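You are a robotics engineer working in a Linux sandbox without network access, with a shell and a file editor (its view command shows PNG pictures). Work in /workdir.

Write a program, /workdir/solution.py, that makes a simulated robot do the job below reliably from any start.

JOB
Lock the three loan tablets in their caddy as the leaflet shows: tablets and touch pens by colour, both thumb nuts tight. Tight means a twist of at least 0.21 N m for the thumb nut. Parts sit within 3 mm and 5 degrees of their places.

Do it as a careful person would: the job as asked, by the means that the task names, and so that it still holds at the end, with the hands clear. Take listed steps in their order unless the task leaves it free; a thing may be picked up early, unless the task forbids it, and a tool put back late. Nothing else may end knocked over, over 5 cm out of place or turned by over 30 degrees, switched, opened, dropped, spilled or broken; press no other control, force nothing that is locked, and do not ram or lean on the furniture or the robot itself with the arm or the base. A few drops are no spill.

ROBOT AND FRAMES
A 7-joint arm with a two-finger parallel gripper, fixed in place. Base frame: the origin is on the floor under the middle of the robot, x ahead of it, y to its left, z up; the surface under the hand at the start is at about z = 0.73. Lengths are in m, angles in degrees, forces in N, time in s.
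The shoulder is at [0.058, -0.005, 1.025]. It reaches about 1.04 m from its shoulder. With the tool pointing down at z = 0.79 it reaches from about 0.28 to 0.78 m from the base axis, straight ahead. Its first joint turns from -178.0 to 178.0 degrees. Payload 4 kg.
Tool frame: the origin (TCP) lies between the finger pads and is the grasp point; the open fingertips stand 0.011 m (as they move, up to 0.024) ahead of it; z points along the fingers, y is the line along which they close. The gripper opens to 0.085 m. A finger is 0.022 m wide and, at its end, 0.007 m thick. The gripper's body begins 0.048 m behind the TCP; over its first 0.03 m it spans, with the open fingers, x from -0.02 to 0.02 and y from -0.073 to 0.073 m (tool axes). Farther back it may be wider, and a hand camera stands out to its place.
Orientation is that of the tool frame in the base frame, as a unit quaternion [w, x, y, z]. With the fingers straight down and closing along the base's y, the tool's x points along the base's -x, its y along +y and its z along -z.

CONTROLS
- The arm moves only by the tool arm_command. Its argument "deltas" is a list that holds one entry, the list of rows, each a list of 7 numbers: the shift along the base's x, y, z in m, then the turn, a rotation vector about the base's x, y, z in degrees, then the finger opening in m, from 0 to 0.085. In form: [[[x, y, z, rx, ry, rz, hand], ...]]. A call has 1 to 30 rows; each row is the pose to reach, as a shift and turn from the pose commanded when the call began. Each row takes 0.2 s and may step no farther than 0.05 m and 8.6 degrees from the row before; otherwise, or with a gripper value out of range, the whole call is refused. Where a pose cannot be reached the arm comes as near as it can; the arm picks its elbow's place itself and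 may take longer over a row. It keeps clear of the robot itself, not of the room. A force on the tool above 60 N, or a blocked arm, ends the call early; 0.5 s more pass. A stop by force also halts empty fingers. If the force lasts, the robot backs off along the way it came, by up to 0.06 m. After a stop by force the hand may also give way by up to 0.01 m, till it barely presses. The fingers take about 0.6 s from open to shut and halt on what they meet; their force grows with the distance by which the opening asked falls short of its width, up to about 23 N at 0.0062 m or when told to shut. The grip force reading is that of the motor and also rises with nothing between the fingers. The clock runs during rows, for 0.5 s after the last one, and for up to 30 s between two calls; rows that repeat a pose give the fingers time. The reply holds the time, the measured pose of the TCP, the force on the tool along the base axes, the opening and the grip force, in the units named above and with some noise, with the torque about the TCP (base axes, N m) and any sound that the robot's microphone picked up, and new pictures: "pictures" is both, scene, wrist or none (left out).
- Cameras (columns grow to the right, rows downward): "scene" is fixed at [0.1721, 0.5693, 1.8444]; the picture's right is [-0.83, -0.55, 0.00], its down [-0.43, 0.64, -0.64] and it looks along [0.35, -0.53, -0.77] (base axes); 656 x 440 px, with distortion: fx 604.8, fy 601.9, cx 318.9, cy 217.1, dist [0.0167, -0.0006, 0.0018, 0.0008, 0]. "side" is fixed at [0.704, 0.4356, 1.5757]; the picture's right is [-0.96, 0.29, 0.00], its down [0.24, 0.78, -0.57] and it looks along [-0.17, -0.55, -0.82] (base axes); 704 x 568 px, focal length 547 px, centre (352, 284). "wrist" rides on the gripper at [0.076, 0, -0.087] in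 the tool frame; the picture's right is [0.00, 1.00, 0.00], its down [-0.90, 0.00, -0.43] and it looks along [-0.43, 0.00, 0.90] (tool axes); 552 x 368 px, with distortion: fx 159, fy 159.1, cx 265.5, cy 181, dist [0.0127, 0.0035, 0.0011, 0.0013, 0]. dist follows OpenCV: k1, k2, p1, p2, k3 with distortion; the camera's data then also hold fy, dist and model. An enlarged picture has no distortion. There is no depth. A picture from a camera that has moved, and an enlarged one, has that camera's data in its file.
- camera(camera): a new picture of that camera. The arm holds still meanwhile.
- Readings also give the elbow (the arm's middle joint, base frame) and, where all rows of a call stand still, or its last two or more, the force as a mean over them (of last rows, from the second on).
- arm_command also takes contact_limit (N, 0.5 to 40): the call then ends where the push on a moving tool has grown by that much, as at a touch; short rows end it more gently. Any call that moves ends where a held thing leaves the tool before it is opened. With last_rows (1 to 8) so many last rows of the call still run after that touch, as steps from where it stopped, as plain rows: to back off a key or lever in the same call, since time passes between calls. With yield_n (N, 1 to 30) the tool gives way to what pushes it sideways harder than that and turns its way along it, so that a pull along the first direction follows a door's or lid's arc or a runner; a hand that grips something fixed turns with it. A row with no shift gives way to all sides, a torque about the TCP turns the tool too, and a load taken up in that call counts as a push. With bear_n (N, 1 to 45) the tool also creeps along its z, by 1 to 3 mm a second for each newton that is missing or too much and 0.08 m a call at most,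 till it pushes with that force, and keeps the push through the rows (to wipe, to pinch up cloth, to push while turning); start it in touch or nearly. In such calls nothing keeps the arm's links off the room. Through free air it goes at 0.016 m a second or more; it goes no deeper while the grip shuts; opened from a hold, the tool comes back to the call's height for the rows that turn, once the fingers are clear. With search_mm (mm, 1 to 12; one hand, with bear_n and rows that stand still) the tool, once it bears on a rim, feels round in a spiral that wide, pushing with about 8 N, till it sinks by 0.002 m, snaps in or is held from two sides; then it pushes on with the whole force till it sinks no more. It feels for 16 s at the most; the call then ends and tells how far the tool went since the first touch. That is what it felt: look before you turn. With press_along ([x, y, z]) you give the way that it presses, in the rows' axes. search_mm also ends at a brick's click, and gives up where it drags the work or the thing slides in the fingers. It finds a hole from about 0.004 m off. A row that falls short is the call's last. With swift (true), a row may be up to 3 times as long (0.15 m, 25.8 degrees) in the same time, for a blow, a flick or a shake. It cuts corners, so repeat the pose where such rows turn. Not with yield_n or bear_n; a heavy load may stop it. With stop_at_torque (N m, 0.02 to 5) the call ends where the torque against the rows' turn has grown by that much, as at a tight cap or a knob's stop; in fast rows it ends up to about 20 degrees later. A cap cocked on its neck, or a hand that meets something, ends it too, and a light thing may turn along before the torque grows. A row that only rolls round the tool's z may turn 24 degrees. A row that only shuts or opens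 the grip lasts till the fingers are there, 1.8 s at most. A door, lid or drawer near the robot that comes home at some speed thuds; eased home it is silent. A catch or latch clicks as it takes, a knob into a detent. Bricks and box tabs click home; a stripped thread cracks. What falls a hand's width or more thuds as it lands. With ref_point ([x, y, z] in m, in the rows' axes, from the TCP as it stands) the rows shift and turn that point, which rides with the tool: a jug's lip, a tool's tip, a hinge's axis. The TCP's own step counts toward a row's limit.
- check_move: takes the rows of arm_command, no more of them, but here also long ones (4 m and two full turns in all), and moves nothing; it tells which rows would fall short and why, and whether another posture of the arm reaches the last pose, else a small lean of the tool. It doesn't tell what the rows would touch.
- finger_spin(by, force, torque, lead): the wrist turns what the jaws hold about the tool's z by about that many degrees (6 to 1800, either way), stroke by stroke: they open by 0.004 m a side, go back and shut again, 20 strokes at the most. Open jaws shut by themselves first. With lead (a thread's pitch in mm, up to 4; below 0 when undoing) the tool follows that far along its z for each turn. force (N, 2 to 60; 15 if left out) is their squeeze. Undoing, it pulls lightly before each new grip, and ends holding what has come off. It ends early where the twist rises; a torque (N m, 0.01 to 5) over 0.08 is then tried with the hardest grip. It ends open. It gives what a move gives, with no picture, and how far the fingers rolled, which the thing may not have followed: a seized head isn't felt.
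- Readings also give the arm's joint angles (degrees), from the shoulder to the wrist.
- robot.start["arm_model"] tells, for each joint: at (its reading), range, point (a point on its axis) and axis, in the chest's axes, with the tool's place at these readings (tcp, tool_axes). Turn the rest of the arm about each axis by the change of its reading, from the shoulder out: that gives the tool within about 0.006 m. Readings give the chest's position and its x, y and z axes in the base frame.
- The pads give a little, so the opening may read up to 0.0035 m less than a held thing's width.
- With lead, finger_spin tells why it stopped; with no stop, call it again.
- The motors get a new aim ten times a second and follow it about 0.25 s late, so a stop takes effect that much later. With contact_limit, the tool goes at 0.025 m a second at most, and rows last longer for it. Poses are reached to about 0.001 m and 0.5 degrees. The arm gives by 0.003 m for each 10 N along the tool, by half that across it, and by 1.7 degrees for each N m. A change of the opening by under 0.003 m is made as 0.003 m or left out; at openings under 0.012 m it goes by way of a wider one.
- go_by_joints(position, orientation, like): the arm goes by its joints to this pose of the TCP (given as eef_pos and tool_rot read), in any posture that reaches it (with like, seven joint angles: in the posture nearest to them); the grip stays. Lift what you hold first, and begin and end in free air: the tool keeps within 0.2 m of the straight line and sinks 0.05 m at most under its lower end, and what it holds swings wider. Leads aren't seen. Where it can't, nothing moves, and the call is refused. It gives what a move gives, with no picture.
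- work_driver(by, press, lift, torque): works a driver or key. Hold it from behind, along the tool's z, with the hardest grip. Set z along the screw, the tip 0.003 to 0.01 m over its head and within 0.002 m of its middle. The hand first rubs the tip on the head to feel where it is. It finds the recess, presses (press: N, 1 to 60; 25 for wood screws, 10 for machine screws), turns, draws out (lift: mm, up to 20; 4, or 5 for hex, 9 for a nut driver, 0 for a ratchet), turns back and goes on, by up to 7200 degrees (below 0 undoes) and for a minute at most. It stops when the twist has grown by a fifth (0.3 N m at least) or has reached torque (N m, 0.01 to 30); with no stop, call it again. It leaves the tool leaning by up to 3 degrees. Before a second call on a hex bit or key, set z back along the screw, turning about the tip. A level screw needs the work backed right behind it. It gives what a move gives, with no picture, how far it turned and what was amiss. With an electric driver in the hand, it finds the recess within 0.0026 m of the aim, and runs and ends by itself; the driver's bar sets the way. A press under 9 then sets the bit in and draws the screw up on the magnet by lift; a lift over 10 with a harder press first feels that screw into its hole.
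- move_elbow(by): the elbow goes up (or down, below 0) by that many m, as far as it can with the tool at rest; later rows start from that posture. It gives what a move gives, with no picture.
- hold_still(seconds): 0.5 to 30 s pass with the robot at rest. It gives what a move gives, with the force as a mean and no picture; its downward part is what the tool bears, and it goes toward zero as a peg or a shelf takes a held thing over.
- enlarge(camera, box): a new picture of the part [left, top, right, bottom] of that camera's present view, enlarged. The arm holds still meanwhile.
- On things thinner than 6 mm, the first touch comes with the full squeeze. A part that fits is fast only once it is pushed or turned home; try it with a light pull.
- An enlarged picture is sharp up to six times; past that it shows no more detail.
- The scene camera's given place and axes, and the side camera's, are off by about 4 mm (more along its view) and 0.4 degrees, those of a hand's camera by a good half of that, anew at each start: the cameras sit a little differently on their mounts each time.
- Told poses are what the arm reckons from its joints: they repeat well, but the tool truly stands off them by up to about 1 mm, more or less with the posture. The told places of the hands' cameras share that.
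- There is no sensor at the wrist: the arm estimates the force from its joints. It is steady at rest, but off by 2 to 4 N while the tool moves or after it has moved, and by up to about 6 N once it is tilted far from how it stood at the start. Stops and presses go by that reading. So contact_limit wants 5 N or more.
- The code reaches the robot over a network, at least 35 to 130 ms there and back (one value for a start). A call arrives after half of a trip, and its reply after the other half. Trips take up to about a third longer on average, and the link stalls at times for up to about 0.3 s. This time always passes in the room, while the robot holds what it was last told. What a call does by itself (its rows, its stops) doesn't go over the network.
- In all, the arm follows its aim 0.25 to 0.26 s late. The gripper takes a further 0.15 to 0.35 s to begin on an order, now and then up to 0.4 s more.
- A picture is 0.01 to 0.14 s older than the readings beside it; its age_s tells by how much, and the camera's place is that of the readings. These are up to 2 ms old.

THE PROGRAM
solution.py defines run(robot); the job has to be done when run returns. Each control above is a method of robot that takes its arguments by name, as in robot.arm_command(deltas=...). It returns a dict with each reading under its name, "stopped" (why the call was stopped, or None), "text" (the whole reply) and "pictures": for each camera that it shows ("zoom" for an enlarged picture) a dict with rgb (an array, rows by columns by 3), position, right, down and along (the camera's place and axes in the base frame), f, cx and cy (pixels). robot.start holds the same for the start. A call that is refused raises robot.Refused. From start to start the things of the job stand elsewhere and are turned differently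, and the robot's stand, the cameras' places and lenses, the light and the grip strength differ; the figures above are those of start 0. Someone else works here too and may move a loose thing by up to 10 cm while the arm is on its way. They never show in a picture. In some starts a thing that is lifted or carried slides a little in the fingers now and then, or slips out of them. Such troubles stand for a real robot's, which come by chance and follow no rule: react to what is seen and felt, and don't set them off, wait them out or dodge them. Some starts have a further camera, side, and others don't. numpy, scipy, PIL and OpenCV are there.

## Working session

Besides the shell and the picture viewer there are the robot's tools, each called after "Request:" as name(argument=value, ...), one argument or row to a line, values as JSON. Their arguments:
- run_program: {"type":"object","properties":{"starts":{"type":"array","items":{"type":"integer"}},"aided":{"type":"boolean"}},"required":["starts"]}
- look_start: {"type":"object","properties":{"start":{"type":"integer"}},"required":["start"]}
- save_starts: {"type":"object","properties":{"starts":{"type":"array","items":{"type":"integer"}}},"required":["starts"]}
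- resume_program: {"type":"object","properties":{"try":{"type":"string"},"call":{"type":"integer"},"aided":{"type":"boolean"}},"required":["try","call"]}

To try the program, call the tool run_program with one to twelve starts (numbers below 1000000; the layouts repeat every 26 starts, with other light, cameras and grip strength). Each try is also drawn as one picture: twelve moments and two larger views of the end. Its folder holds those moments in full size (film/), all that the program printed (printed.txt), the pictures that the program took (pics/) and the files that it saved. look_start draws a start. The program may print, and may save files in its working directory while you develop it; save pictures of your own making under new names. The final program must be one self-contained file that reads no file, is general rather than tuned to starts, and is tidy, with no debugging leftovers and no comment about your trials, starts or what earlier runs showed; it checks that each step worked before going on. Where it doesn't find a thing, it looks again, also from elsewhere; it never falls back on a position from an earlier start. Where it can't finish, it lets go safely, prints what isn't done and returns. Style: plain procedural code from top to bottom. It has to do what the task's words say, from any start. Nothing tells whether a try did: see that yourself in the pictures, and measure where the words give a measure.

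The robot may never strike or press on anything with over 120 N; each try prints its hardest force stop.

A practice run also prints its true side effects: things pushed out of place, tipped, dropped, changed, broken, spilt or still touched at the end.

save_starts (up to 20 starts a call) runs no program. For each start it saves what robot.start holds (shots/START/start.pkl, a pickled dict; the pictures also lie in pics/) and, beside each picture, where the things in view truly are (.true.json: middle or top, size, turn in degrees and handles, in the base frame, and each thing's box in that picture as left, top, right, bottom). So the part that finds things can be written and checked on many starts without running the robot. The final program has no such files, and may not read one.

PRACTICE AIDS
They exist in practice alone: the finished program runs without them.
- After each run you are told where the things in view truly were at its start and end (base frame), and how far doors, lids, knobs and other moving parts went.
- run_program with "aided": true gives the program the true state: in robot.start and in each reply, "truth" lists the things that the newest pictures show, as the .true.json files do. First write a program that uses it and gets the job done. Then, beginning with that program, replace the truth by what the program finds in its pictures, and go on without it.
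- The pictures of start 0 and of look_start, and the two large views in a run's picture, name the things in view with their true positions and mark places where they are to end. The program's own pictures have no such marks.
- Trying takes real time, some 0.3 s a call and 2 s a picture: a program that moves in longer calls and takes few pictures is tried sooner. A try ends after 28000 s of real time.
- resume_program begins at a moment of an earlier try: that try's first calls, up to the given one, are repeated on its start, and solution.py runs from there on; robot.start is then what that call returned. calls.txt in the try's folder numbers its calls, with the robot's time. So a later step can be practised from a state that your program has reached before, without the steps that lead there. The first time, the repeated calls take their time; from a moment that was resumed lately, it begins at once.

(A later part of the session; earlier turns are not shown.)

```bash
cd /workdir && cat src/a_head.py src/b_solids.py src/e_motion.py
```

```text
"""Locks the three loan tablets in their caddy, in the leaflet's order.

Dividers, tablets, touch pens, sleeves, lock bar, thumb nuts: each part is found with the hand
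camera, gripped in a way that keeps the hand clear of its neighbours, lowered into its place by
feel and checked in a picture.  Lengths are in metres, angles in degrees, poses are 4 x 4 matrices.
"""
from contextlib import suppress
from functools import lru_cache
from itertools import chain, product
from types import SimpleNamespace as Record

import cv2
import numpy as np
from numpy.linalg import inv, norm
from scipy.optimize import least_squares
from scipy.spatial.transform import Rotation

# The robot.
SHOULDER = np.array([0.06, 0.0, 1.025])
UPPER_ARM, FOREARM, HAND = 0.4208, 0.3143, 0.3095
FINGERTIP = 0.0232                      # how far the nearly shut fingers end ahead of the TCP
PAD = 0.011                             # half the width of a finger
WIDE = 0.085
# A finger's outline: distance back from its tip, thickness, half width.
FINGER = np.array([[0.000, 0.007, 0.011], [0.010, 0.008, 0.011], [0.013, 0.013, 0.012],
                   [0.034, 0.015, 0.0135], [0.039, 0.023, 0.0195], [0.050, 0.031, 0.0195],
                   [0.088, 0.061, 0.0195], [0.104, 0.061, 0.0195]])

# The table and the caddy.  The caddy's frame lies in the middle of its slots, on its top face,
# with x along the slots, away from the pen holes.
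TABLE = 0.730
BASE_HEIGHT = 0.026
SLOT_DEPTH = 0.020
COLOUR_ROWS = {"pink": 0.04, "teal": 0.0, "yellow": -0.04}
DIVIDER_ROWS = (-0.06, 0.06, -0.02, 0.02)
PEN_HOLES = -0.128
POST_ROWS = (-0.088, 0.088)
POST_SHOULDER, POST_TOP = 0.084, 0.143
PITCH, THREAD = 0.00125, 0.007          # a nut goes down this far in one turn, and in all
TIGHT = 0.28                            # the twist (N m) that a nut is to bear: 0.21 and a margin
CLEAR = TABLE + BASE_HEIGHT + POST_TOP + 0.022      # whatever is above this height passes over everything

# The rack.  Its frame lies on the table under the middle tablet, with y towards the dividers.
RACK_FLOOR = 0.004
KIT_RADIUS = 0.55                       # what lies farther from the rack belongs to other kits
DRAW_OUT = 0.035                        # a part that has risen this far is out of its slot
RACK_TABLETS = (0.0325, 0.0, -0.0325)
RACK_DIVIDERS = (0.1457, 0.1187, 0.0917, 0.0647)
RACK_PENS = ((0.025, 0.2045), (0.065, 0.2045), (0.105, 0.2045))

# The parts.  A part's frame lies in the middle of its underside.  Each kind has its size, the turns
# at which it can be gripped, the finger opening to take it with, how deep and how far off its middle
# it may be gripped (best first), how far it goes down after meeting its slot or post, and how much of
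# that way may be left when it stops, as it may have slid down in the fingers.
ANY_TURN = tuple(range(0, 360, 15))
DIVIDER = Record(name="divider", size=(0.160, 0.004, 0.085), corner=0.013, turns=(0, 180), opening=0.012,
                 depths=(0.026, 0.018, 0.013, 0.009), offsets=(0, -0.006, -0.012, -0.018), leans=(0, -7, 7, -14, 14, -18, 18),
                 entry=SLOT_DEPTH, slack=0.003)
TABLET = Record(name="tablet", size=(0.213, 0.007, 0.138), corner=0.011, turns=(0, 180), opening=0.016,
                depths=(0.030, 0.024, 0.018), offsets=(0,), leans=(0,), entry=SLOT_DEPTH, slack=0.003)
PEN = Record(name="touch pen", size=(0.009, 0.009, 0.110), turns=ANY_TURN, opening=0.017,
             depths=(0.028, 0.020, 0.014, 0.010), offsets=(0, -0.004), leans=(0,), entry=SLOT_DEPTH, slack=0.015)
SLEEVE = Record(name="sleeve", size=(0.018, 0.018, 0.036), turns=ANY_TURN, opening=0.028,
                depths=(0.022, 0.015, 0.010), offsets=(0, -0.004, -0.008), leans=(0,), entry=0.059, slack=0.018)
BAR = Record(name="lock bar", size=(0.204, 0.024, 0.012), turns=(0, 180), opening=0.034,
             depths=(0.0095,), offsets=(0, -0.01, 0.01, -0.02, 0.02, -0.03, 0.03), leans=(0, -4, 4, -8, 8),
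             entry=0.023, slack=0.007)
NUT = Record(name="thumb nut", size=(0.030, 0.030, 0.014), turns=ANY_TURN, opening=0.040,
             depths=(0.0115,), offsets=(0,), leans=(0,), entry=0.011, slack=0.0015)

# Weights on the logarithms of red, green and blue whose sum is higher inside an edge than outside it.
# Those of the colours add up to nought, so that shadows make no edge.
TONES = {"dark": (-0.33, -0.34, -0.33), "light": (0.33, 0.34, 0.33), "pink": (0.5, -1.0, 0.5),
         "teal": (-1.0, 0.6, 0.4), "yellow": (0.3, 0.7, -1.0), "red": (1.0, -0.7, -0.3),
         "wood": (1.0, 0.0, -1.0), "grey": (-1.0, 0.0, 1.0)}

# What the program knows about the robot and the room; run() fills it.
world = Record()


class Setback(Exception):
    """A step did not work out; the message says what was seen or felt."""


# ------------------------------------------------------------------------------------------- poses

def pose(x=0.0, y=0.0, z=0.0, yaw=0.0, pitch=0.0, roll=0.0):
    angles = np.radians([yaw, pitch, roll])
    (sy, sp, sr), (cy, cp, cr) = np.sin(angles).tolist(), np.cos(angles).tolist()
    return np.array([[cy * cp, cy * sp * sr - sy * cr, cy * sp * cr + sy * sr, x],
                     [sy * cp, sy * sp * sr + cy * cr, sy * sp * cr - cy * sr, y],
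                     [-sp, cp * sr, cp * cr, z],
                     [0, 0, 0, 1]])


def apply(frame, points):
    return np.asarray(points) @ frame[:3, :3].T + frame[:3, 3]


def shifted(frame, shift):
    moved = frame.copy()
    moved[:3, 3] += shift
    return moved


def raised(frame, height):
    return shifted(frame, [0, 0, height])


def wrap(angle):
    return (angle + 180) % 360 - 180


def heading(frame):
    """The turn of a frame about the vertical; for the tool, the side on which its camera is."""
    side = frame[:2, 1] * np.sign(frame[2, 2])
    return np.degrees(np.arctan2(-side[0], side[1]))


def bearing(point):
    return np.degrees(np.arctan2(point[1] - SHOULDER[1], point[0] - SHOULDER[0]))


def radius(point):
    return norm(point[:2] - SHOULDER[:2])


def direction(angle):
    return np.array([np.cos(np.radians(angle)), np.sin(np.radians(angle)), 0.0])


def tool_down(yaw, tilt=0.0, lean=0.0):
    """The tool pointing down, tilted to point towards its camera's side and leaned across its jaws."""
    return pose(yaw=yaw, roll=lean) @ pose(pitch=-tilt, roll=180)


# ------------------------------------------------------------------------------------------ solids
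# A solid is (frame, low corners, high corners): one or more boxes in one frame.

def gripper_boxes(opening, with_camera=True):
    """The gripper in the tool's frame, its fingers cut into slices."""
    tip = FINGERTIP - 1.7 * opening ** 2
    boxes = [(-0.02, -0.043, -0.08, 0.02, 0.043, -0.062), (-0.038, -0.045, -0.2, 0.038, 0.045, -0.08)]
    if with_camera:
        boxes.append((0.03, -0.03, -0.13, 0.1, 0.03, -0.075))
    for back in np.arange(0, FINGER[-1, 0], 0.004):
        thickness, half = (np.interp(back, FINGER[:, 0], FINGER[:, column]) for column in (1, 2))
        inner = opening / 2 * np.interp(back, (0.05, 0.09), (1, 0.3))
        boxes += [(-half, inner, tip - back - 0.004, half, inner + thickness, tip - back),
                  (-half, -inner - thickness, tip - back - 0.004, half, -inner, tip - back)]
    return np.array(boxes)[:, :3], np.array(boxes)[:, 3:]


@lru_cache
def gripper_points(opening):
    low, high = gripper_boxes(opening)
    shares = np.array([(x, y, 1) for x, y in product(np.linspace(0, 1, 3), np.linspace(0, 1, 7))])
    return (low[:, None] + shares * (high - low)[:, None]).reshape(-1, 3)


def block(frame, size):
    return frame, np.array(size) * [-0.5, -0.5, 0], np.array(size) * [0.5, 0.5, 1]


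def corners(frame, size):
    return apply(frame, np.array(list(product((-0.5, 0.5), (-0.5, 0.5), (0, 1)))) * size)


def furniture():
    """The rack, the pen holder, the shelf behind them and the two leaning leaflets."""
    if world.rack is None:
        return []
    return [(world.rack, [-0.117, -0.051, 0], [0.117, 0.157, 0.024]),
            (world.rack, [0.005, 0.19, 0], [0.125, 0.22, 0.03]),
            (world.rack, [0.175, -1, 0], [0.45, 0.09, 0.08]),
            (world.rack @ pose(0.18, 0, 0.08, pitch=25), [0, -1, 0], [0.15, 0.045, 0.36]),
            (world.rack @ pose(pitch=25), [0, 0.285, 0], [0.2, 0.7, 0.36])]


def caddy(base):
    """The base with its posts."""
    solids = [block(base @ pose(-0.014, 0, -BASE_HEIGHT), (0.264, 0.208, BASE_HEIGHT))]
    for row in POST_ROWS:
        solids += [block(base @ pose(0, row), (0.015, 0.015, POST_SHOULDER)), block(base @ pose(0, row), (0.008, 0.008, POST_TOP))]
    return solids


def place_of(part):
    return world.base @ part.seat if part.seated else part.pose


def surroundings(but=None):
    """Everything known to stand in the room, except one part."""
    known = [part for part in world.parts if part is not but and part is not world.held and place_of(part) is not None]
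    return furniture() + ([] if world.base is None else caddy(world.base)) + [block(place_of(part), part.kind.size) for part in known]


def blockers(view, but=None):
    """Everything that may hide something from the hand camera."""
    held = [] if world.held is None else [block(view.tool @ inv(world.hold), world.held.kind.size)]
    return [*surroundings(but), *held, (view.tool, *gripper_boxes(world.gap, with_camera=False))]


def clearance(points, solids):
    """The least distance from the points to the solids."""
    least = np.inf
    for frame, low, high in solids:
        local = frame[:3, :3].T @ (points - frame[:3, 3]).T
        outside = np.maximum(np.maximum(np.array(low)[:, None] - local, local - np.array(high)[:, None]), 0)
        least = min(least, (outside * outside).sum(0).min())
    return np.sqrt(least)



# ------------------------------------------------------------------------------------------ moving

def posture(tool):
    """The joint angles for a pose of the tool with the elbow on top, or None if it is out of easy reach."""
    wrist = apply(tool, (0, 0, -HAND))
    span = norm(wrist - SHOULDER)
    if not 0.26 < span < 0.725:
        return None
    rise = np.arcsin((wrist[2] - SHOULDER[2]) / span) + np.arccos((UPPER_ARM ** 2 + span ** 2 - FOREARM ** 2) / (2 * UPPER_ARM * span))
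    shoulder = 90 - np.degrees(rise)
    elbow = np.degrees(np.arccos((span ** 2 - UPPER_ARM ** 2 - FOREARM ** 2) / (2 * UPPER_ARM * FOREARM)))
    hand = pose(yaw=bearing(wrist), pitch=shoulder + elbow).T @ tool
    swivel, bend, roll = np.degrees([np.arctan2(-hand[1, 2], hand[0, 2]), np.arccos(hand[2, 2]), np.arctan2(hand[2, 1], hand[2, 0])])
    if abs(swivel) > 90:
        swivel, bend, roll = wrap(swivel + 180), -bend, wrap(roll + 180)
    if not -50 < bend < 110 or abs(roll) > 170:
        return None
    return [bearing(wrist), shoulder, 0.0, elbow, swivel, bend, roll]


def body(kind=None, hold=None):
    """Points of the gripper and of a part in it, by default the one that it holds, in the tool's frame."""
    if kind is None and world.held is None:
        return gripper_points(world.opening)
    if kind is None:
        kind, hold = world.held.kind, world.hold
    return np.vstack([gripper_points(kind.opening), corners(inv(hold), kind.size)])


def lifted(tool, points):
    """The pose raised until the points pass over everything, leaned towards the robot if its reach asks for it."""
    placed_points = apply(tool, points)
    foot = placed_points[placed_points[:, 2] < placed_points[:, 2].min() + 0.001].mean(0)
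    pivot = pose(*foot, bearing(foot))
    for lean in range(0, 31, 3):
        leaned = pivot @ pose(pitch=-lean) @ inv(pivot) @ tool
        leaned = raised(leaned, max(0, CLEAR - apply(leaned, points)[:, 2].min()))
        if posture(leaned) is not None:
            return leaned
    return raised(tool, max(0, CLEAR - foot[2]))


def room(tool):
    """How far, up to 0.02, the gripper keeps from the furniture in a pose; below nought if out of reach."""
    return -1.0 if posture(tool) is None else min(0.02, clearance(apply(tool, body()), furniture()))


def note(reply):
    """Keeps the readings of a reply."""
    world.tool = pose(*reply["eef_pos"])
    world.tool[:3, :3] = Rotation.from_quat(np.roll(reply["tool_rot"], -1)).as_matrix()
    world.gap, world.joints = reply["finger_gap"], reply["joint angles"]
    return reply


def turn_between(start, end):
    return Rotation.from_matrix(end[:3, :3] @ start[:3, :3].T).as_rotvec(degrees=True)


def blend(start, end, share):
    frame = shifted(start, share * (end - start)[:3, 3])
    frame[:3, :3] = Rotation.from_rotvec(share * turn_between(start, end), degrees=True).as_matrix() @ start[:3, :3]
    return frame


def send(poses, **options):
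    """One call of the arm through these poses; tells why it was stopped, if it was."""
    rows = [[*(frame - world.aim)[:3, 3], *turn_between(world.aim, frame), world.opening] for frame in poses]
    reply = note(world.robot.arm_command(deltas=[np.array(rows).tolist()], **options))
    world.aim = world.tool if reply["stopped"] or "bear_n" in options else blend(poses[-1], world.tool, 0.5)
    return reply["stopped"]


def glide(path, step, **options):
    """Takes the tool along a path, given as a function from 0 to 1, starting and ending softly."""
    samples = [path(share) for share in np.linspace(0, 1, 13)]
    rows = 1.6 * 12 * max(max(norm((end - start)[:3, 3]) / step, norm(turn_between(start, end)) / 7.5)
                          for start, end in zip(samples, samples[1:]))
    calls = int(rows / 28) + 1
    shares = (1 - np.cos(np.linspace(0, np.pi, int(rows / calls) + 3)[1:])) / 2
    for call in range(calls):
        stopped = send([path((call + share) / calls) for share in (*shares, 1)], **options)
        if stopped:
            return stopped
    return None


def arc(start, end, inward=0.0):
    """The path between two poses round the robot, with the wrist turning the way that it can."""
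    ends = [np.array([bearing(frame[:3, 3]), radius(frame[:3, 3]), frame[2, 3], wrap(heading(frame) - bearing(frame[:3, 3]))])
            for frame in (start, end)]
    attitudes = [pose(yaw=-heading(frame)) @ shifted(frame, -frame[:3, 3]) for frame in (start, end)]

    def path(share):
        angle, distance, height, turn = ends[0] + share * (ends[1] - ends[0])
        place = SHOULDER + (distance - inward * np.sin(np.pi * share)) * direction(angle)
        return pose(*place[:2], height, angle + turn) @ blend(*attitudes, share)

    return path


def move(target, step=0.03, inward=0.0, **options):
    """Moves through free air."""
    for bulge in (inward, 0.0):
        stopped = glide(arc(world.aim, target, bulge), step, **options)
        if stopped:
            raise Setback(f"the arm was stopped on its way ({stopped})")
        if norm((world.tool - target)[:3, 3]) < 0.002 and norm(turn_between(world.tool, target)) < 1.5:
            return
    if norm((world.tool - target)[:3, 3]) > 0.005 or norm(turn_between(world.tool, target)) > 3:
        raise Setback("the arm fell short of its pose")


def travel(target):
    """Goes up, across above everything and down to a pose."""
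    start, end = lifted(world.aim, body()), lifted(target, body())
    if start[2, 3] > world.aim[2, 3] + 0.002:
        move(start)
    inward = max((0, 0.04, 0.08, -0.04, 0.14),
                 key=lambda bulge: min(room(arc(start, end, bulge)(share)) for share in np.linspace(0.1, 0.9, 9)))
    move(end, inward=inward)
    if end[2, 3] > target[2, 3] + 0.0005:
        move(target, 0.02)


def set_fingers(opening):
    world.opening = opening
    return send([world.aim] * 3)


def high_pose(angle, distance=0.42, tilt=25):
    return pose(*(SHOULDER + distance * direction(angle))[:2], 1.17) @ tool_down(angle, tilt)


def straighten_arm():
    """Brings the empty hand high up, with the elbow on top and the wrist in the middle of its range."""
    move(raised(world.aim, np.clip(1.1 - world.aim[2, 3], 0, CLEAR + 0.06 - apply(world.aim, body())[:, 2].min()).clip(0)))
    target = high_pose(bearing(world.tool[:3, 3]), tilt=10)
    orientation = np.roll(Rotation.from_matrix(target[:3, :3]).as_quat(), 1)
    note(world.robot.go_by_joints(position=target[:3, 3].tolist(), orientation=orientation.tolist(), like=posture(target)))
    world.aim = world.tool


def look_at(point, yaw=None, tilt=10, height=1.06):
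    """Takes the camera as nearly over a point as the arm can."""
    angle = bearing(point)
    turn = 0 if yaw is None else wrap(2 * (yaw - angle)) / 2
    if world.held is None:
        world.opening, tilts = WIDE, (tilt, -10, 0, 20, 30, 40)
    else:
        tilts = (np.degrees(np.arcsin(world.hold[2, 0])),)
    choices = product((0, 0.03, 0.06, 0.1, 0.15, 0.2, -0.04, -0.08, -0.14), tilts, (1, 0.5, 0))
    for back, slope, share in sorted(choices, key=lambda choice: 900 * abs(choice[0]) + abs(choice[1] - tilt) - choice[2] * abs(turn)):
        camera = pose(*(point - back * direction(angle))[:2], height)
        tool = camera @ tool_down(angle + share * turn, slope) @ pose(*-CAMERA_MOUNT[:3, 3])
        tool = raised(tool, max(0, CLEAR - apply(tool, body())[:, 2].min()))
        if room(tool) >= 0.02:
            return travel(tool)
    raise Setback("the camera cannot be brought over the place")
```

```bash
cd /workdir && cat src/c_vision.py src/d_models.py
```

```text
# ---------------------------------------------------------------------------------------- pictures

# Where the hand camera sits on the tool by design; its axes are right, down and along.
CAMERA_MOUNT = pose(0.0757, 0, -0.0871, pitch=-25.47) @ pose(yaw=90)


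def told_camera(picture):
    frame = np.eye(4)
    axes = np.array([picture["right"], picture["down"], picture["along"]]).T
    frame[:3, :3] = Rotation.from_matrix(axes).as_matrix()
    frame[:3, 3] = picture["position"]
    return frame


def lens_of(picture):
    return np.array([[picture["f"], 0, picture["cx"]], [0, picture.get("fy", picture["f"]), picture["cy"]], [0, 0, 1]])


def as_view(picture):
    """A picture in linear light, with its lens and the pose of the tool that took it."""
    tool = shifted(told_camera(picture) @ inv(CAMERA_MOUNT), -world.camera_bias)
    light = (np.asarray(picture["rgb"], np.float32) / 255) ** 2.2
    return Record(light=cv2.GaussianBlur(light, (0, 0), 0.8), lens=lens_of(picture), tool=tool)


def seen_from(view, frame):
    """The place of a view's camera in a frame."""
    return (inv(frame) @ view.tool @ world.eye)[:3, 3]


def project(view, points, eye=None):
    local = apply(inv(view.tool @ (world.eye if eye is None else eye)), points) @ view.lens.T
    return local[:, :2] / np.maximum(local[:, 2:], 1e-3)


def enlarged_view(box):
    return as_view(world.robot.enlarge(camera="wrist", box=[int(value) for value in box])["pictures"]["zoom"])


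def take_view(points, margin=0.012):
    """An enlarged picture of the hand camera that shows these points and a margin around them."""
    size = np.array(world.picture_size)
    around = np.vstack([np.atleast_2d(points) + margin * direction(angle) for angle in (0, 90, 180, 270)])
    pixels = np.clip(project(Record(tool=world.tool, lens=world.lens), around), 0, size)
    low, high = pixels.min(0), pixels.max(0)
    half = size / 2 * np.clip(((high - low) / size).max(), 1 / 6, 0.9)
    middle = np.clip((low + high) / 2, half + 1, size - half - 1)
    return enlarged_view((*(middle - half), *(middle + half)))


def colour_maps(view):
    """For each colour of the job, how much each pixel looks like it; "dark" is a log brightness."""
    red, green, blue = np.log(view.light + 0.002).transpose(2, 0, 1)
    warm, cool = red - green, blue - green
    maps = {"pink": np.minimum(np.minimum(warm - 0.55, 1.7 - warm), cool + 0.02), "teal": -0.5 - warm,
            "yellow": np.minimum(-1.3 - cool, warm - 0.12), "red": np.minimum(warm - 1.4, 0.2 - cool)}
    maps = {name: np.clip(0.5 + value / 0.2, 0, 1) for name, value in maps.items()}
    maps["dark"] = -np.maximum(np.maximum(red, green), blue) / 1.5
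    return maps


def colour_share(view, colour, points):
    columns, rows = project(view, points).astype(np.float32).T[:, None]
    return float(cv2.remap(colour_maps(view)[colour], columns, rows, cv2.INTER_LINEAR).mean())


def spot(view, patches, yaws, least):
    """Rough poses on the table, best first, of a thing made of patches that stand out in colour.

    A patch is (its possible colours, its middle on the thing, its length, its width)."""
    step, maps = 0.002, colour_maps(view)
    camera = view.tool @ world.eye
    height, width = view.light.shape[:2]
    rays = np.array([[column, row, 1] for column in (0, width) for row in (0, height)]) @ (camera[:3, :3] @ inv(view.lens)).T
    corners = camera[:3, 3] + rays * ((TABLE - camera[2, 3]) / np.minimum(rays[:, 2], -0.3))[:, None]
    middle = corners.mean(0)
    half = int(min(norm(corners - middle, axis=1).max(), 0.5) / step)
    found = []
    for yaw in yaws:
        grid = pose(*middle[:2], world.table, yaw) @ pose(-half * step, -half * step)
        score = np.inf
        for colours, place, length, breadth in patches:
            plane = (inv(camera) @ grid @ pose(*place))[:3, [0, 1, 3]] * [step, step, 1]
            boxes = [tuple(2 * int((side + more) / step / 2) + 1 for side in (length, breadth))
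                     for more in (-0.002, 0.002, 0.012)]
            best = -np.inf
            for colour in colours:
                top = cv2.warpPerspective(maps[colour], view.lens @ plane, (2 * half, 2 * half),
                                          flags=cv2.INTER_LINEAR | cv2.WARP_INVERSE_MAP, borderMode=cv2.BORDER_REPLICATE)
                core, inner, outer = (cv2.boxFilter(top, -1, box, normalize=False) for box in boxes)
                areas = np.prod(boxes, axis=1)
                best = np.maximum(best, core / areas[0] - (outer - inner) / (areas[2] - areas[1]))
            score = np.minimum(score, best).astype(np.float32)
        peaks = (score > least) & (score == cv2.dilate(score, np.ones((11, 11))))
        found += [(score[row, column], grid @ pose(column * step, row * step)) for row, column in np.argwhere(peaks)]
    poses = []
    for _, frame in sorted(found, key=lambda item: -item[0]):
        if all(norm(frame[:3, 3] - other[:3, 3]) > 0.02 or abs(wrap(heading(frame) - heading(other))) > 30 for other in poses):
            poses.append(frame)
    return poses


# ------------------------------------------------------------------------------------ edge fitting
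# An outline is an array with one row for each point of an edge: the point, the edge's direction,
# the direction out of the shape, and the tone.

def line(start, end, tone, spacing=0.004):
    """A level edge with its shape on the left."""
    start, end = np.array(start, float), np.array(end, float)
    along = (end - start) / norm(end - start)
    count = max(3, int(norm(end - start) / spacing))
    return np.array([[*(start + (end - start) * (index + 0.5) / count), *along, along[1], -along[0], 0, *TONES[tone]]
                     for index in range(count)])


def strip(x, y, z, length, width, tone, corner=0.002):
    """The four edges of a level rectangle, short of its corners."""
    ahead, side, end = length / 2, width / 2, max(0.2 * width, width / 2 - corner)
    return np.vstack([line((x - ahead + corner, y - side, z), (x + ahead - corner, y - side, z), tone),
                      line((x + ahead - corner, y + side, z), (x - ahead + corner, y + side, z), tone),
                      line((x + ahead, y - end, z), (x + ahead, y + end, z), tone),
                      line((x - ahead, y + end, z), (x - ahead, y - end, z), tone)])


def circle(x, y, z, diameter, tone):
    return np.array([[*([x, y, z] + direction(angle) * diameter / 2), *direction(angle + 90), *direction(angle), *TONES[tone]]
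                     for angle in range(0, 360, 10)])


def placed(frame, outline):
    turn = frame[:3, :3].T
    return np.hstack([apply(frame, outline[:, :3]), outline[:, 3:6] @ turn, outline[:, 6:9] @ turn, outline[:, 9:]])


def in_sight(view, points, solids):
    """Which of the points lie in the picture with none of the solids before them."""
    pixels = project(view, points)
    seen = ((pixels > 4) & (pixels < np.array(view.light.shape[1::-1]) - 5)).all(1)
    for frame, low, high in solids:
        origin = seen_from(view, frame)
        rays = (apply(inv(frame), points) - origin + 1e-9)[:, None]
        first, second = (np.atleast_2d(low) - origin) / rays, (np.atleast_2d(high) - origin) / rays
        enter, leave = np.minimum(first, second).max(2), np.maximum(first, second).min(2)
        seen &= ~((enter < leave) & (enter > 0) & (enter < 0.985)).any(1)
    return seen


def find_edges(view, outline, frame, reach):
    """For the points of an outline, the clearest edge of their tone within reach, where there is one."""
    points, along, out = np.hsplit(placed(frame, outline)[:, :9], 3)
    pixels = project(view, points)
    along, out = (project(view, points + 1e-4 * way) - pixels for way in (along, out))
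    across = along[:, ::-1] * [1, -1] / norm(along, axis=1)[:, None]
    scale = (across * out).sum(1) / 1e-4
    across, scale = across * np.sign(scale)[:, None], np.maximum(abs(scale), 200)
    rows = np.arange(len(points))

    def sides(offsets):
        """The colours just inside and just outside of each offset."""
        samples = [cv2.remap(view.light, (pixels[:, None] + (offsets + shift)[..., None] * across[:, None]).astype(np.float32),
                             None, cv2.INTER_CUBIC, borderMode=cv2.BORDER_REPLICATE) for shift in (-0.9, -0.4, 0.4, 0.9)]
        return np.maximum(samples[0] + samples[1], 0) / 2, np.maximum(samples[2] + samples[3], 0) / 2

    # The edge is picked by its tone, and then pinned down where the light changes fastest.
    offsets = np.linspace(-1, 1, 41) * (reach * scale[:, None] + 1.5)
    inside, outside = sides(offsets)
    contrast = (np.log((inside + 0.01) / (outside + 0.01)) * outline[:, None, 9:]).sum(2)
    peak = contrast.argmax(1)
    clear = (contrast[rows, peak] > 0.035) & (peak > 0) & (peak < 40)
    offsets = offsets[rows, peak][:, None] + np.linspace(-2, 2, 41)
    inside, outside = sides(offsets)
    step = ((inside - outside) * (inside - outside)[:, 20:21]).sum(2)
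    offset = offsets[rows, step.argmax(1)]
    return Record(view=view, points=outline[clear, :3], pixels=(pixels + offset[:, None] * across)[clear],
                  across=(across / scale[:, None])[clear])


def misfit(edges, frame, eye=None):
    """How far, in the room, each point lies beside the edge that was found for it."""
    return ((project(edges.view, apply(frame, edges.points), eye) - edges.pixels) * edges.across).sum(1)


def nudge(change):
    return pose(*change[:3], yaw=change[5], pitch=change[4], roll=change[3])


def solve(misfits, spread, reach):
    """The change of parameters, each likely within its spread, that brings most misfits to nought."""
    spread = np.array(spread, float)
    free = np.flatnonzero(spread)

    def change(values):
        return np.bincount(free, values, len(spread)) * spread

    def residuals(values):
        errors = misfits(change(values)) / (reach / 4)
        return np.concatenate([np.sign(errors) * np.sqrt(np.log1p(errors ** 2)), values])

    return change(least_squares(residuals, np.zeros(len(free)), max_nfev=15).x)


def fit(view, outline, frame, spread, solids=(), reach=0.004):
    """Moves a pose until its outline lies on the picture's edges.

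    The spread tells how far the pose may be off along and about its own axes.  The result tells the
    share of the visible outline that fits, and the support: the share of the whole outline."""
    for scope in np.minimum(reach, (reach, max(reach / 2, 0.002), 0.0015, 0.0008)):
        visible = outline[in_sight(view, apply(frame, outline[:, :3]), solids)]
        if len(visible) < 10:
            return Record(pose=frame, share=0.0, support=0.0, edges=None)
        edges = find_edges(view, visible, frame, scope)
        frame = frame @ nudge(solve(lambda change: misfit(edges, frame @ nudge(change)), spread, scope))
    count = (abs(misfit(edges, frame)) < np.maximum(0.0005, 0.7 * norm(edges.across, axis=1))).sum()
    return Record(pose=frame, share=count / max(len(visible), 0.04 * len(outline)), support=count / len(outline), edges=edges)


def best_fit(fits):
    return max(fits, key=lambda found: found.support, default=Record(pose=None, share=0.0, support=0.0))


# ----------------------------------------------------------------------------- what things look like

BASE_PATCHES = [((colour,), (PEN_HOLES, row, BASE_HEIGHT), 0.024, 0.024) for colour, row in COLOUR_ROWS.items()]
RACK_PATCHES = [(tuple(COLOUR_ROWS), (0, row, RACK_FLOOR + TABLET.size[2]), *TABLET.size[:2]) for row in RACK_TABLETS]
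LOOSE_PATCHES = {SLEEVE.name: [(("dark",), (0, 0, SLEEVE.size[2]), 0.016, 0.016)],
                 BAR.name: [(("red",), (0, 0, BAR.size[2]), *BAR.size[:2])],
                 NUT.name: [(("yellow",), (0, 0, NUT.size[2]), 0.028, 0.028)]}


def base_outline():
    """The base's rim, its coloured rings and those of its slots and holes that are still empty."""
    outlines = [strip(-0.014, 0, 0, 0.264, 0.208, "grey")]
    outlines += [circle(PEN_HOLES, row, 0, 0.024, colour) for colour, row in COLOUR_ROWS.items()]
    for part in world.parts:
        x, y = part.seat[:2, 3]
        if part.kind is PEN and not part.seated:
            outlines.append(circle(x, y, 0, 0.010, "dark"))
        elif part.kind in (DIVIDER, TABLET) and not part.seated:
            play = 0.0007 if part.kind is DIVIDER else 0.0016
            outlines.append(strip(x, y, 0, part.kind.size[0] + play, part.kind.size[1] + play, "dark"))
    return np.vstack(outlines)


def plate_outline(kind, tone, camera):
    """The top edge of an upright plate.  A divider's rounded ends count too; a tablet's are too shiny."""
    (length, width, height), corner = kind.size, kind.corner
    top = strip(0, 0, height, length - 2 * corner, width, tone)
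    outlines = [top[abs(top[:, 3]) > 0.5]]
    for end in (-1, 1):
        aside, above = length / 2 - corner - end * camera[0], camera[2] - height + corner
        slant = np.arctan2(aside, above) + np.arcsin(corner / np.hypot(aside, above))
        if kind is DIVIDER and slant > -0.02:
            x, z = end * (length / 2 - corner + corner * np.cos(slant)), height - corner + corner * np.sin(slant)
            outlines.append(line((x, -0.3 * end * width, z), (x, 0.3 * end * width, z), tone, width / 20))
    return np.vstack(outlines)


def sleeve_flanks(camera):
    """The sides and the near half of the foot of a sleeve that is seen from aside."""
    width, _, height = SLEEVE.size
    foot = circle(0, 0, 0, width, "dark")
    facing = ((camera - foot[:, :3]) * foot[:, 6:9]).sum(1) > 0
    flanks = foot[facing != np.roll(facing, 1)]
    flanks[:, 3:6] = 0, 0, 1
    count = int(np.ceil(norm(camera[:2]) / (camera[2] - height) * height / 0.0015))
    return [foot[facing], *(placed(pose(z=level), flanks) for level in np.linspace(0, height, min(count, 16) + 2)[1:-1])]


def part_outline(kind, colour, camera, on_post=False):
    """The edges of a part that stand out, for a camera at this place in the part's frame."""
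    length, width, height = kind.size
    if kind in (DIVIDER, TABLET):
        return plate_outline(kind, colour or "light", camera)
    if kind is PEN:
        rim, more = circle(0, 0, height - 0.0008, width, colour), []
    elif kind is SLEEVE:
        rim, more = circle(0, 0, height, width, "dark"), [circle(0, 0, height, 0.0087, "dark")[::2], *sleeve_flanks(camera)]
    elif kind is NUT:
        rim, more = circle(0, 0, height, 0.0295, "yellow"), [circle(0, 0, height, 0.0085, "dark")]
    else:
        rim, more = strip(0, 0, height, length, width, "red"), [circle(row, 0, height, 0.009, "dark") for row in POST_ROWS]
    sight = camera - rim[:, :3]
    return np.vstack([rim[(sight * rim[:, 6:9]).sum(1) < 0.02 * sight[:, 2]], *([] if on_post else more)])


def rack_outline(camera):
    """The rack's rim and the top edges of the dividers in it."""
    frames = [pose(0, row, RACK_FLOOR) for row in RACK_DIVIDERS]
    tops = [placed(frame, part_outline(DIVIDER, None, apply(inv(frame), camera))) for frame in frames]
    return np.vstack([strip(0, 0.053, 0.024, 0.234, 0.208, "wood"), *tops])


def finger_outline():
    """The grey flanks of the shut fingers and the dark seam between them, in the tool's frame."""
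    rear, tip, inner, outer = -0.0139, 0.0207, 0.0008, 0.00565
    lines = [line((tip, -0.0005, 0), (tip, 0.0005, 0), "dark", 0.00016)]
    for side in (-1, 1):
        for start, end, spacing in (((rear + 0.001, inner), (tip - 0.002, inner), 0.002),
                                    ((rear + 0.02, outer), (rear + 0.001, outer), 0.002),
                                    ((rear, 0.005), (rear, 0.0015), 0.0006)):
            lines.append(line(*[(x, side * y, 0) for x, y in (start, end)[::side]], "light", spacing))
    return placed(pose(PAD, pitch=-90), np.vstack(lines))
```

```bash
cd /workdir && cat src/f_find.py dev.py
```

```text
# ----------------------------------------------------------------------------------- finding things

def survey(near):
    """Views over the table from high up, beginning on the side of a point."""
    stations = [(angle, 0.42, 25, (127, 30, 403, 214)) for angle in (0, -40, 40, -75, 75)]
    stations += [(angle, 0.33, 5, (127, 30, 403, 214)) for angle in (0, -50, 50)]
    stations += [(angle, 0.6, 30, (127, 50, 403, 234)) for angle in (-15, 15, -45, 45, -70, 70)]
    for angle, distance, tilt, box in sorted(stations, key=lambda station: abs(station[0] - bearing(near)) + 700 * abs(station[1] - 0.42)):
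        if world.held is None:
            world.opening = WIDE
        tool = lifted(high_pose(angle, distance, tilt), body())
        if room(tool) >= 0.02:
            travel(tool)
            world.views.append(enlarged_view(box))
            yield world.views[-1]


def views_round(point):
    """A wide view from above a place where something has been, and then views from elsewhere."""
    look_at(point, height=1.12)
    yield take_view([*point[:2], world.table], 0.2)
    yield from survey(point)


def base_view(base):
    return take_view(corners(base @ pose(-0.014), (0.264, 0.208, 0)))


def fit_base(view, base, reach, spread=(0.005, 0.005, 0.0005, 0, 0, 2)):
    known, world.base = world.base, base
    found = fit(view, base_outline(), base, spread, blockers(view), reach)
    world.base = known
    return found


def spot_base(view):
    """The best fit of the base among the places where its three rings show in a row."""
    rings = np.vstack([circle(PEN_HOLES, row, 0, 0.024, colour) for colour, row in COLOUR_ROWS.items()])
    rough = [fit(view, rings, raised(frame, BASE_HEIGHT) @ pose(), (0.01, 0.01, 0, 0, 0, 5), reach=0.006).pose
             for frame in spot(view, BASE_PATCHES, range(0, 360, 5), 0.3)[:3]]
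    return best_fit(fit_base(view, frame @ pose(PEN_HOLES, yaw=yaw) @ pose(-PEN_HOLES), 0.005, (0.005, 0.005, 0.003, 0, 0, 2))
                    for frame in rough for yaw in (0, -2, 2))


def track_base(reach=0.004):
    """Takes the base's pose from a new picture; tells whether it was still about where it was thought."""
    found = fit_base(base_view(world.base), world.base, reach)
    if found.share > 0.5 and found.support > 0.08:
        world.base = found.pose
        world.base[2, 3] = world.table + BASE_HEIGHT
    return found.share > 0.5


def find_base():
    last = world.base
    for view in survey(np.array([0.5, -0.1, TABLE])) if last is None else views_round(last[:3, 3]):
        found = spot_base(view)
        if found.share > 0.35:
            world.base = found.pose
            look_at(world.base[:3, 3], heading(world.base))
            if track_base(0.006):
                return
            world.base = last
    raise Setback("the caddy's base was not found")


def fit_fingers():
    set_fingers(0.0)
    view = take_view(apply(world.tool, finger_outline()[:, :3]))
    spread = (0.003, 0.003, 0.003, 0.5, 0.5, 0.5)
    return best_fit(fit(view, finger_outline(), view.tool @ pose(x, y), spread, reach=0.003)
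                    for x, y in product((0, -0.004, 0.004), (0, -0.003, 0.003)))


def calibrate():
    """Finds how the hand camera truly sits, from pictures of the base from all sides and of the fingers."""
    sights = []
    for turn, tilt in ((0, 10), (70, 5), (0, 35), (-70, 5)):
        middle = apply(world.base, (-0.014, 0, 0))
        look_at(middle, bearing(middle) + turn, tilt)
        view = base_view(world.base)
        sights.append(best_fit(fit_base(view, world.base @ pose(x, y), 0.005, (0.005, 0.005, 0.005, 0.5, 0.5, 1))
                               for x, y in ((0, 0), (0.004, 0), (-0.004, 0), (0, 0.004), (0, -0.004))))
        if sights[-1].share < 0.6:
            raise Setback("the base is no longer where it was")
    fingers = fit_fingers()
    if fingers.share < 0.7:
        raise Setback("the fingers were not made out")
    base = pose(*world.base[:2, 3], TABLE + BASE_HEIGHT, heading(world.base))

    def eye(change):
        return CAMERA_MOUNT @ nudge(change[6:12]) @ np.diag([1, 1, 1 + change[12], 1])

    def misfits(change):
        slack = change[13:].reshape(-1, 6)      # the arm stands a little off each told pose
        return np.concatenate([2 * misfit(fingers.edges, fingers.edges.view.tool, eye(change))]
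                              + [misfit(sight.edges, base @ nudge(change), nudge(off) @ eye(change)) / 3
                                 for sight, off in zip(sights, slack)])

    spread = [0.01, 0.01, 0.0008, 0, 0, 2, 0.0022, 0.0022, 0.004, 0.25, 0.25, 0.25, 0.007]
    change = solve(misfits, spread + len(sights) * [0.0004, 0.0004, 0.0004, 0.08, 0.08, 0.08], 0.02 / 25)
    world.eye, world.base = eye(change), base @ nudge(change)
    world.table = world.base[2, 3] - BASE_HEIGHT


def fit_part(view, part, frame, solids, reach=0.004, lengthwise=0.004):
    spread = (0 if part.kind is TABLET else lengthwise, 0.004, 0, 0, 0, 0 if part.kind.turns is ANY_TURN else 2)
    for scope in (reach, 0.002):
        found = fit(view, part_outline(part.kind, part.colour, seen_from(view, frame), part.seated), frame, spread, solids, scope)
        frame = found.pose
    return found


def top_of(kind, frame):
    return corners(frame, kind.size)[1::2]


def colour_at(view, points):
    shares = {colour: colour_share(view, colour, points) for colour in COLOUR_ROWS}
    return max(shares, key=shares.get) if max(shares.values()) > 0.5 else None


def fit_rack(view, frames):
    return best_fit(fit(view, rack_outline(seen_from(view, frame)), frame, (0.01, 0.01, 0, 0, 0, 3), reach=0.007) for frame in frames)


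def spot_rack(view):
    """The pose of the rack if it shows at a place where three coloured tablets stand side by side."""
    for frame in spot(view, RACK_PATCHES, range(0, 180, 4), 0.25)[:8]:
        outward = frame @ pose(yaw=0 if abs(wrap(heading(frame) - bearing(frame[:3, 3]))) < 90 else 180)
        found = fit_rack(view, [outward @ pose(x) for x in (0, -0.012, 0.012, -0.024, 0.024)])
        if found.support > 0.35:
            return found.pose
    return None


def stock_rack(view):
    """Tells the dividers, tablets and pens in the rack apart; false if some are not there."""
    for part, row in zip(parts_of(DIVIDER), RACK_DIVIDERS):
        part.pose = world.rack @ pose(0, row, RACK_FLOOR)
    places = [(TABLET, (0, row)) for row in RACK_TABLETS] + [(PEN, place) for place in RACK_PENS]
    for kind, place in places:
        frame = world.rack @ pose(*place, RACK_FLOOR)
        length, width, height = kind.size
        colour = colour_at(view, apply(frame, [(x * length, 0, height - 0.002) for x in (-0.2, 0, 0.2)]))
        if kind is TABLET and colour_at(view, apply(frame, [(x, width / 2, height - 0.02) for x in (-0.04, 0, 0.04)])) != colour:
            frame = frame @ pose(yaw=180)       # the screen is on a tablet's -y side
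        for part in parts_of(kind):
            if part.colour == colour:
                part.pose = frame
    return all(part.pose is not None for part in parts_of(TABLET) + parts_of(PEN))


def find_rack():
    for view in chain(world.views[::-1], survey(np.array([0.5, 0.1, TABLE]))):
        rough = spot_rack(view)
        if rough is not None:
            look_at(apply(rough, (0, 0.1, 0)), heading(rough), height=1.1)
            view = take_view(corners(rough @ pose(0, 0.08), (0.24, 0.27, 0.138)))
            found = fit_rack(view, [rough @ pose(x, y) for x, y in product(np.linspace(-0.03, 0.03, 7), (0, -0.008, 0.008))])
            if found.support > 0.45:
                world.rack = found.pose
                if stock_rack(view):
                    return
                world.rack = None
    raise Setback("the rack with the tablets was not found")


def spot_loose(view, part):
    """Fits of a loose part wherever its colour and size show, best first, leaving out known things and other kits."""
    kind = part.kind
    taken = surroundings(part)
    frames = [frame for frame in spot(view, LOOSE_PATCHES[kind.name], range(0, 180, 4) if kind is BAR else (0,), 0.3)
              if norm((frame - world.rack)[:3, 3]) < KIT_RADIUS and clearance(apply(frame, [(0, 0, kind.size[2] / 2)]), taken) > 0.004]
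    return sorted((fit_part(view, part, frame, [], 0.008 if kind is BAR else 0.005) for frame in frames[:25]), key=lambda found: -found.support)


def inspect(part, frame):
    """The pose of a part as its top shows it near a place under the camera, or None if it is not there."""
    view = take_view(top_of(part.kind, frame), 0.02)
    solids = blockers(view, part)
    found = fit_part(view, part, frame, solids)
    if found.share < 0.7:
        found = best_fit([found, *(fit_part(view, part, shifted(frame, 0.007 * direction(angle)), solids) for angle in range(0, 360, 45))])
    if found.share < 0.7 and part.kind.name in LOOSE_PATCHES and not part.seated:
        found = best_fit([found, *spot_loose(view, part)])
    return found.pose if found.share > 0.6 else None


def inspect_place(part, frame):
    """Looks down on a place outside the caddy."""
    part.seated = False
    look_at(frame[:3, 3], None if part.kind.turns is ANY_TURN else heading(frame))
    return inspect(part, frame)


def inspect_seat(part):
    """Looks down on a part's seat; a pen from a little aside, so that its top stands out from its ring."""
    part.seated = True
    for _ in range(2):
        seat = world.base @ part.seat
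        look_at(apply(seat, (0.06 if part.kind is PEN else 0, 0, 0)), heading(world.base))
        if track_base():
            break
        find_base()
    found = inspect(part, world.base @ part.seat)
    part.seated = found is not None
    return found


def search(part, views):
    """Looks for a loose part in some views and checks each likely place from above."""
    tried = []
    for view in views:
        for found in spot_loose(view, part)[:3]:
            if found.support > 0.52 and all(norm(found.pose[:3, 3] - place) > 0.015 for place in tried):
                tried.append(found.pose[:3, 3])
                confirmed = inspect_place(part, found.pose)
                if confirmed is not None:
                    return confirmed
    return None


def locate(part):
    """Makes sure where a part stands: where it was last seen, in its seat or anywhere on the table."""
    last, found = part.pose, None
    if last is not None and not part.seated:
        found = inspect_place(part, last)
    if last is not None and found is None:
        found = inspect_seat(part)
    if found is None and part.kind.name in LOOSE_PATCHES:
        found = search(part, chain(world.views[::-1], survey(world.rack[:3, 3])) if last is None else views_round(last[:3, 3]))
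    if found is None:
        raise Setback("it was not found")
    part.pose = found




# ---- development logging (not part of the final program)
import pickle, time, traceback
np.set_printoptions(precision=1, suppress=True, linewidth=200)
LOG = []
TRACK = 1
OUT = open('dev.txt', 'w')
def say(*a):
    OUT.write('%6.1f ' % getattr(world, 'clock', 0) + ' '.join(str(x) for x in a) + '\n'); OUT.flush()
def dif(a, b):
    d = inv(b) @ a; return np.r_[d[:3, 3] * 1000, np.degrees(np.arctan2(d[1, 0], d[0, 0]))]
NAMES = {'divider': 'divider', 'tablet': 'loan tablet', 'touch pen': 'touch pen', 'sleeve': 'spacer sleeve', 'lock bar': 'lock bar', 'thumb nut': 'thumb nut'}
def true_off(kind, frame):
    c = apply(frame, (0, 0, kind.size[2] / 2))
    ts = [t for t in world.truth or [] if t['name'] == NAMES[kind.name]]
    world.off = np.zeros(4)
    if not ts: return ''
    t = min(ts, key=lambda t: norm(t['centre'] - c))
    world.off = np.r_[(t['centre'] - c) @ frame[:3, :3] * 1000, t['tilt'] - np.degrees(np.arccos(min(1, frame[2, 2])))]
    return 'TRUE %s tilt %s' % ((t['centre'] - c) @ frame[:3, :3] * 1000, t['tilt'])
class Spy:
    def __init__(self, robot): self.robot, self.start, self.Refused, self.n = robot, robot.start, robot.Refused, 0
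    def __getattr__(self, name):
        def call(**kw):
            r = getattr(self.robot, name)(**kw); self.n += 1
            if 'clock' in r: world.clock = r['clock']; world.reply = r
            if r.get('truth') and name in ('enlarge', 'camera'): world.truth = r['truth']
            if 'heard' in r.get('text', ''): say('   SOUND #%d' % self.n, [l for l in r['text'].split('\n') if 'heard' in l])
            if TRACK and r.get('truth') and getattr(world, 'held', None) is not None and not world.held.seated and name == 'arm_command':
                c = r
                world.truth = c['truth']; note(r)
                text = true_off(world.held.kind, world.tool @ inv(world.hold)); now = world.off
                if TRACK > 1 or norm(now - getattr(world, 'was', 0 * now)) > 1.9:
                    say('      SLID #%d' % self.n, world.held.kind.name, [f.name for f in traceback.extract_stack() if f.name not in ('outer', 'call', 'send', 'glide')][-3:], 'z %.0f' % (1000 * world.tool[2, 3]), text, r['ft_force'], r['finger_gap'])
                    world.was = now
            if getattr(world, 'held', None) is None: world.was = np.zeros(4)
            if name == 'enlarge': world.pic = r['pictures']['zoom']
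            if r.get('stopped') or 'search_mm' in kw:
                say('   #%d' % self.n, name, [l for l in r['text'].split('\n') if not l.startswith(('clock', 'eef', 'tool_rot', 'ft_', 'finger_', 'joint', 'elbow', 'chest', 'truth'))][:4])
            return r
        return call
def spy(name, after=None, before=None):
    inner = globals()[name]
    def outer(*a, **k):
        if before: before(*a, **k)
        t = time.process_time()
        r = inner(*a, **k)
        world.took = time.process_time() - t
        if after: after(r, *a, **k)
        return r
    globals()[name] = outer
def _view(v, box):
    v.n = len(LOG); v.rgb = world.pic['rgb']
    stack = [f.name for f in traceback.extract_stack() if f.name not in ('outer', '_view', 'take_view', 'base_view', 'run', '<genexpr>', '<module>')]
    LOG.append(dict(tag='/'.join(stack[-2:]), rgb=world.pic['rgb'], lens=v.lens, tool=v.tool, eye=world.eye.copy(), gap=world.gap, truth=world.truth, call=world.robot.n, fits=[],
                    base=None if world.base is None else world.base.copy(), rack=world.rack, table=world.table, hold=world.hold, held=None if world.held is None else [p is world.held for p in world.parts].index(True),
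                    parts=[(p.pose, p.seated) for p in world.parts]))
spy('enlarged_view', _view)
def _fit(r, view, outline, frame, spread, solids=(), reach=0):
    LOG[view.n]['fits'].append((r.share, outline.astype(np.float32), r.pose, None if r.edges is None else (r.edges.pixels.astype(np.float32), misfit(r.edges, r.pose).astype(np.float32))))
    LOG[view.n]['fits'] = sorted(LOG[view.n]['fits'], key=lambda f: -f[0])[:4]
spy('fit', _fit)
spy('fit_base', lambda r, view, base, *a: say('   v%d base' % view.n, dif(r.pose, base), '%.2f' % r.share) if len(a) == 1 else None)
def _part(r, view, part, frame, solids, *a):
    kind = part.kind
    if solids: say('   v%d' % view.n, kind.name, dif(r.pose, frame), '%.2f' % r.share, true_off(kind, r.pose))
spy('fit_part', _part)
def _cal(r):
    e = inv(CAMERA_MOUNT) @ world.eye; f = norm(e[:3, 2])
    say('calibrated', e[:3, 3] * 1000, np.round(Rotation.from_matrix(e[:3, :3] / [1, 1, f]).as_rotvec(degrees=True), 2).tolist(), 'f %.2f%% table %.1f' % (100 * f - 100, 1000 * (world.table - TABLE)), 'cpu %.1f' % world.took)
spy('calibrate', _cal)
spy('find_base', lambda r: say('base', world.base[:3, 3] * 1000, round(heading(world.base), 1), 'cpu %.1f' % world.took))
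spy('find_rack', lambda r: say('rack', world.rack[:3, 3] * 1000, round(heading(world.rack), 1), 'cpu %.1f' % world.took))
spy('spot_rack', lambda r, view: say('   v%d spot rack' % view.n, r is not None))
spy('spot_base', lambda r, view: say('   v%d spot base %.2f' % (view.n, r.share)))
spy('spot_loose', lambda r, view, part: say('   v%d spot' % view.n, part.kind.name, [(round(float(f.share), 2), (f.pose[:2, 3] * 1000).astype(int).tolist()) for f in r[:4]]))
spy('choose_grip', lambda g, part: say('  grip', g.choice, g.start, g.seat, 'ease %.1f cpu %.1f' % (g.ease, world.took)))
spy('install', before=lambda part: say('INSTALL', part.kind.name, part.colour, part.seat[:2, 3] * 1000, 'call', world.robot.n))
spy('grasp', lambda r, part: say('  taken gap', world.gap, 'hold', (world.hold - world.grip.hold)[:3, 3] * 1000, 'F', world.reply['finger_force'], 'call', world.robot.n))
spy('lower', lambda r, frame, step: say('   lowered, left %.1f' % (1000 * r), (inv(frame) @ world.tool @ inv(world.hold))[:2, 3] * 1000, 'F', world.reply['ft_force'], 'call', world.robot.n))
def _base(r, *a):
    if world.held is not None: say('   held', true_off(world.held.kind, world.tool @ inv(world.hold)), 'q', world.joints)
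spy('track_base', _base)
spy('slot_in', lambda r, kind, seat: say('  slot_in', r, 'left %.1f' % (1000 * height_over(seat))))
spy('wiggle_down', lambda r, start, depth, *a: say('   wiggled, left %.1f' % (1000 * (world.tool[2, 3] - carry_to(start)[2, 3] + depth)), r, world.reply['ft_force']))
spy('square_up', lambda r, part: say('  SQUARED', (world.hold - world.grip.hold)[:3, 3] * 1000, true_off(part.kind, world.tool @ inv(world.hold))))
spy('pads_slip', lambda r, seat, *a: say('  SLIP', r))
def nut_truth(seat):
    T = world.reply.get('truth')
    if not T: return ''
    n = [t for t in T if t['name'] == 'thumb nut' and norm(t['centre'] - seat[:3, 3]) < 0.03]; b = [t for t in T if t['name'] == 'caddy base']
    return 'nut %s base %s' % ([(t['yaw'], t['centre'][2]) for t in n], [(t['centre'][:2], t['yaw']) for t in b])
spy('stroke_of', lambda r, part: say('  stroke', r))
spy('turn_round', lambda r, seat, angle, height, **k: say('   turned to %.0f h %.1f' % (angle_round(seat, angle), 1000 * height), 'FIRED' if r else '-', round(float(k.get('stop_at_torque', 0)), 2), world.reply['ft_force'], world.gap, nut_truth(seat)) if world.opening == 0 else None)
def stroke_end(): return getattr(world, 'ends', (0, 999))[1]
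spy('stroke_of', lambda r, part: setattr(world, 'ends', r))
def _letgo():
    world.last = world.held
    world.truth = world.reply.get('truth')
    if world.held.seated: say('   before release', true_off(world.held.kind, world.base @ world.held.seat))
def _letgone(r):
    world.truth = world.reply.get('truth')
    if world.last.seated: say('   after release', true_off(world.last.kind, world.base @ world.last.seat))
spy('let_go', _letgone, _letgo)
spy('put_back', before=lambda part: say('  PUT BACK'))
_print = print
def print(*a): say('PRINT', *a); _print(*a)
_run = run
def run(robot):
    world.truth = robot.start.get('truth')
    try: _run(Spy(robot))
    except Exception: print(traceback.format_exc()[-900:])
    say('END'); pickle.dump(LOG, open('log.pkl', 'wb'))
```

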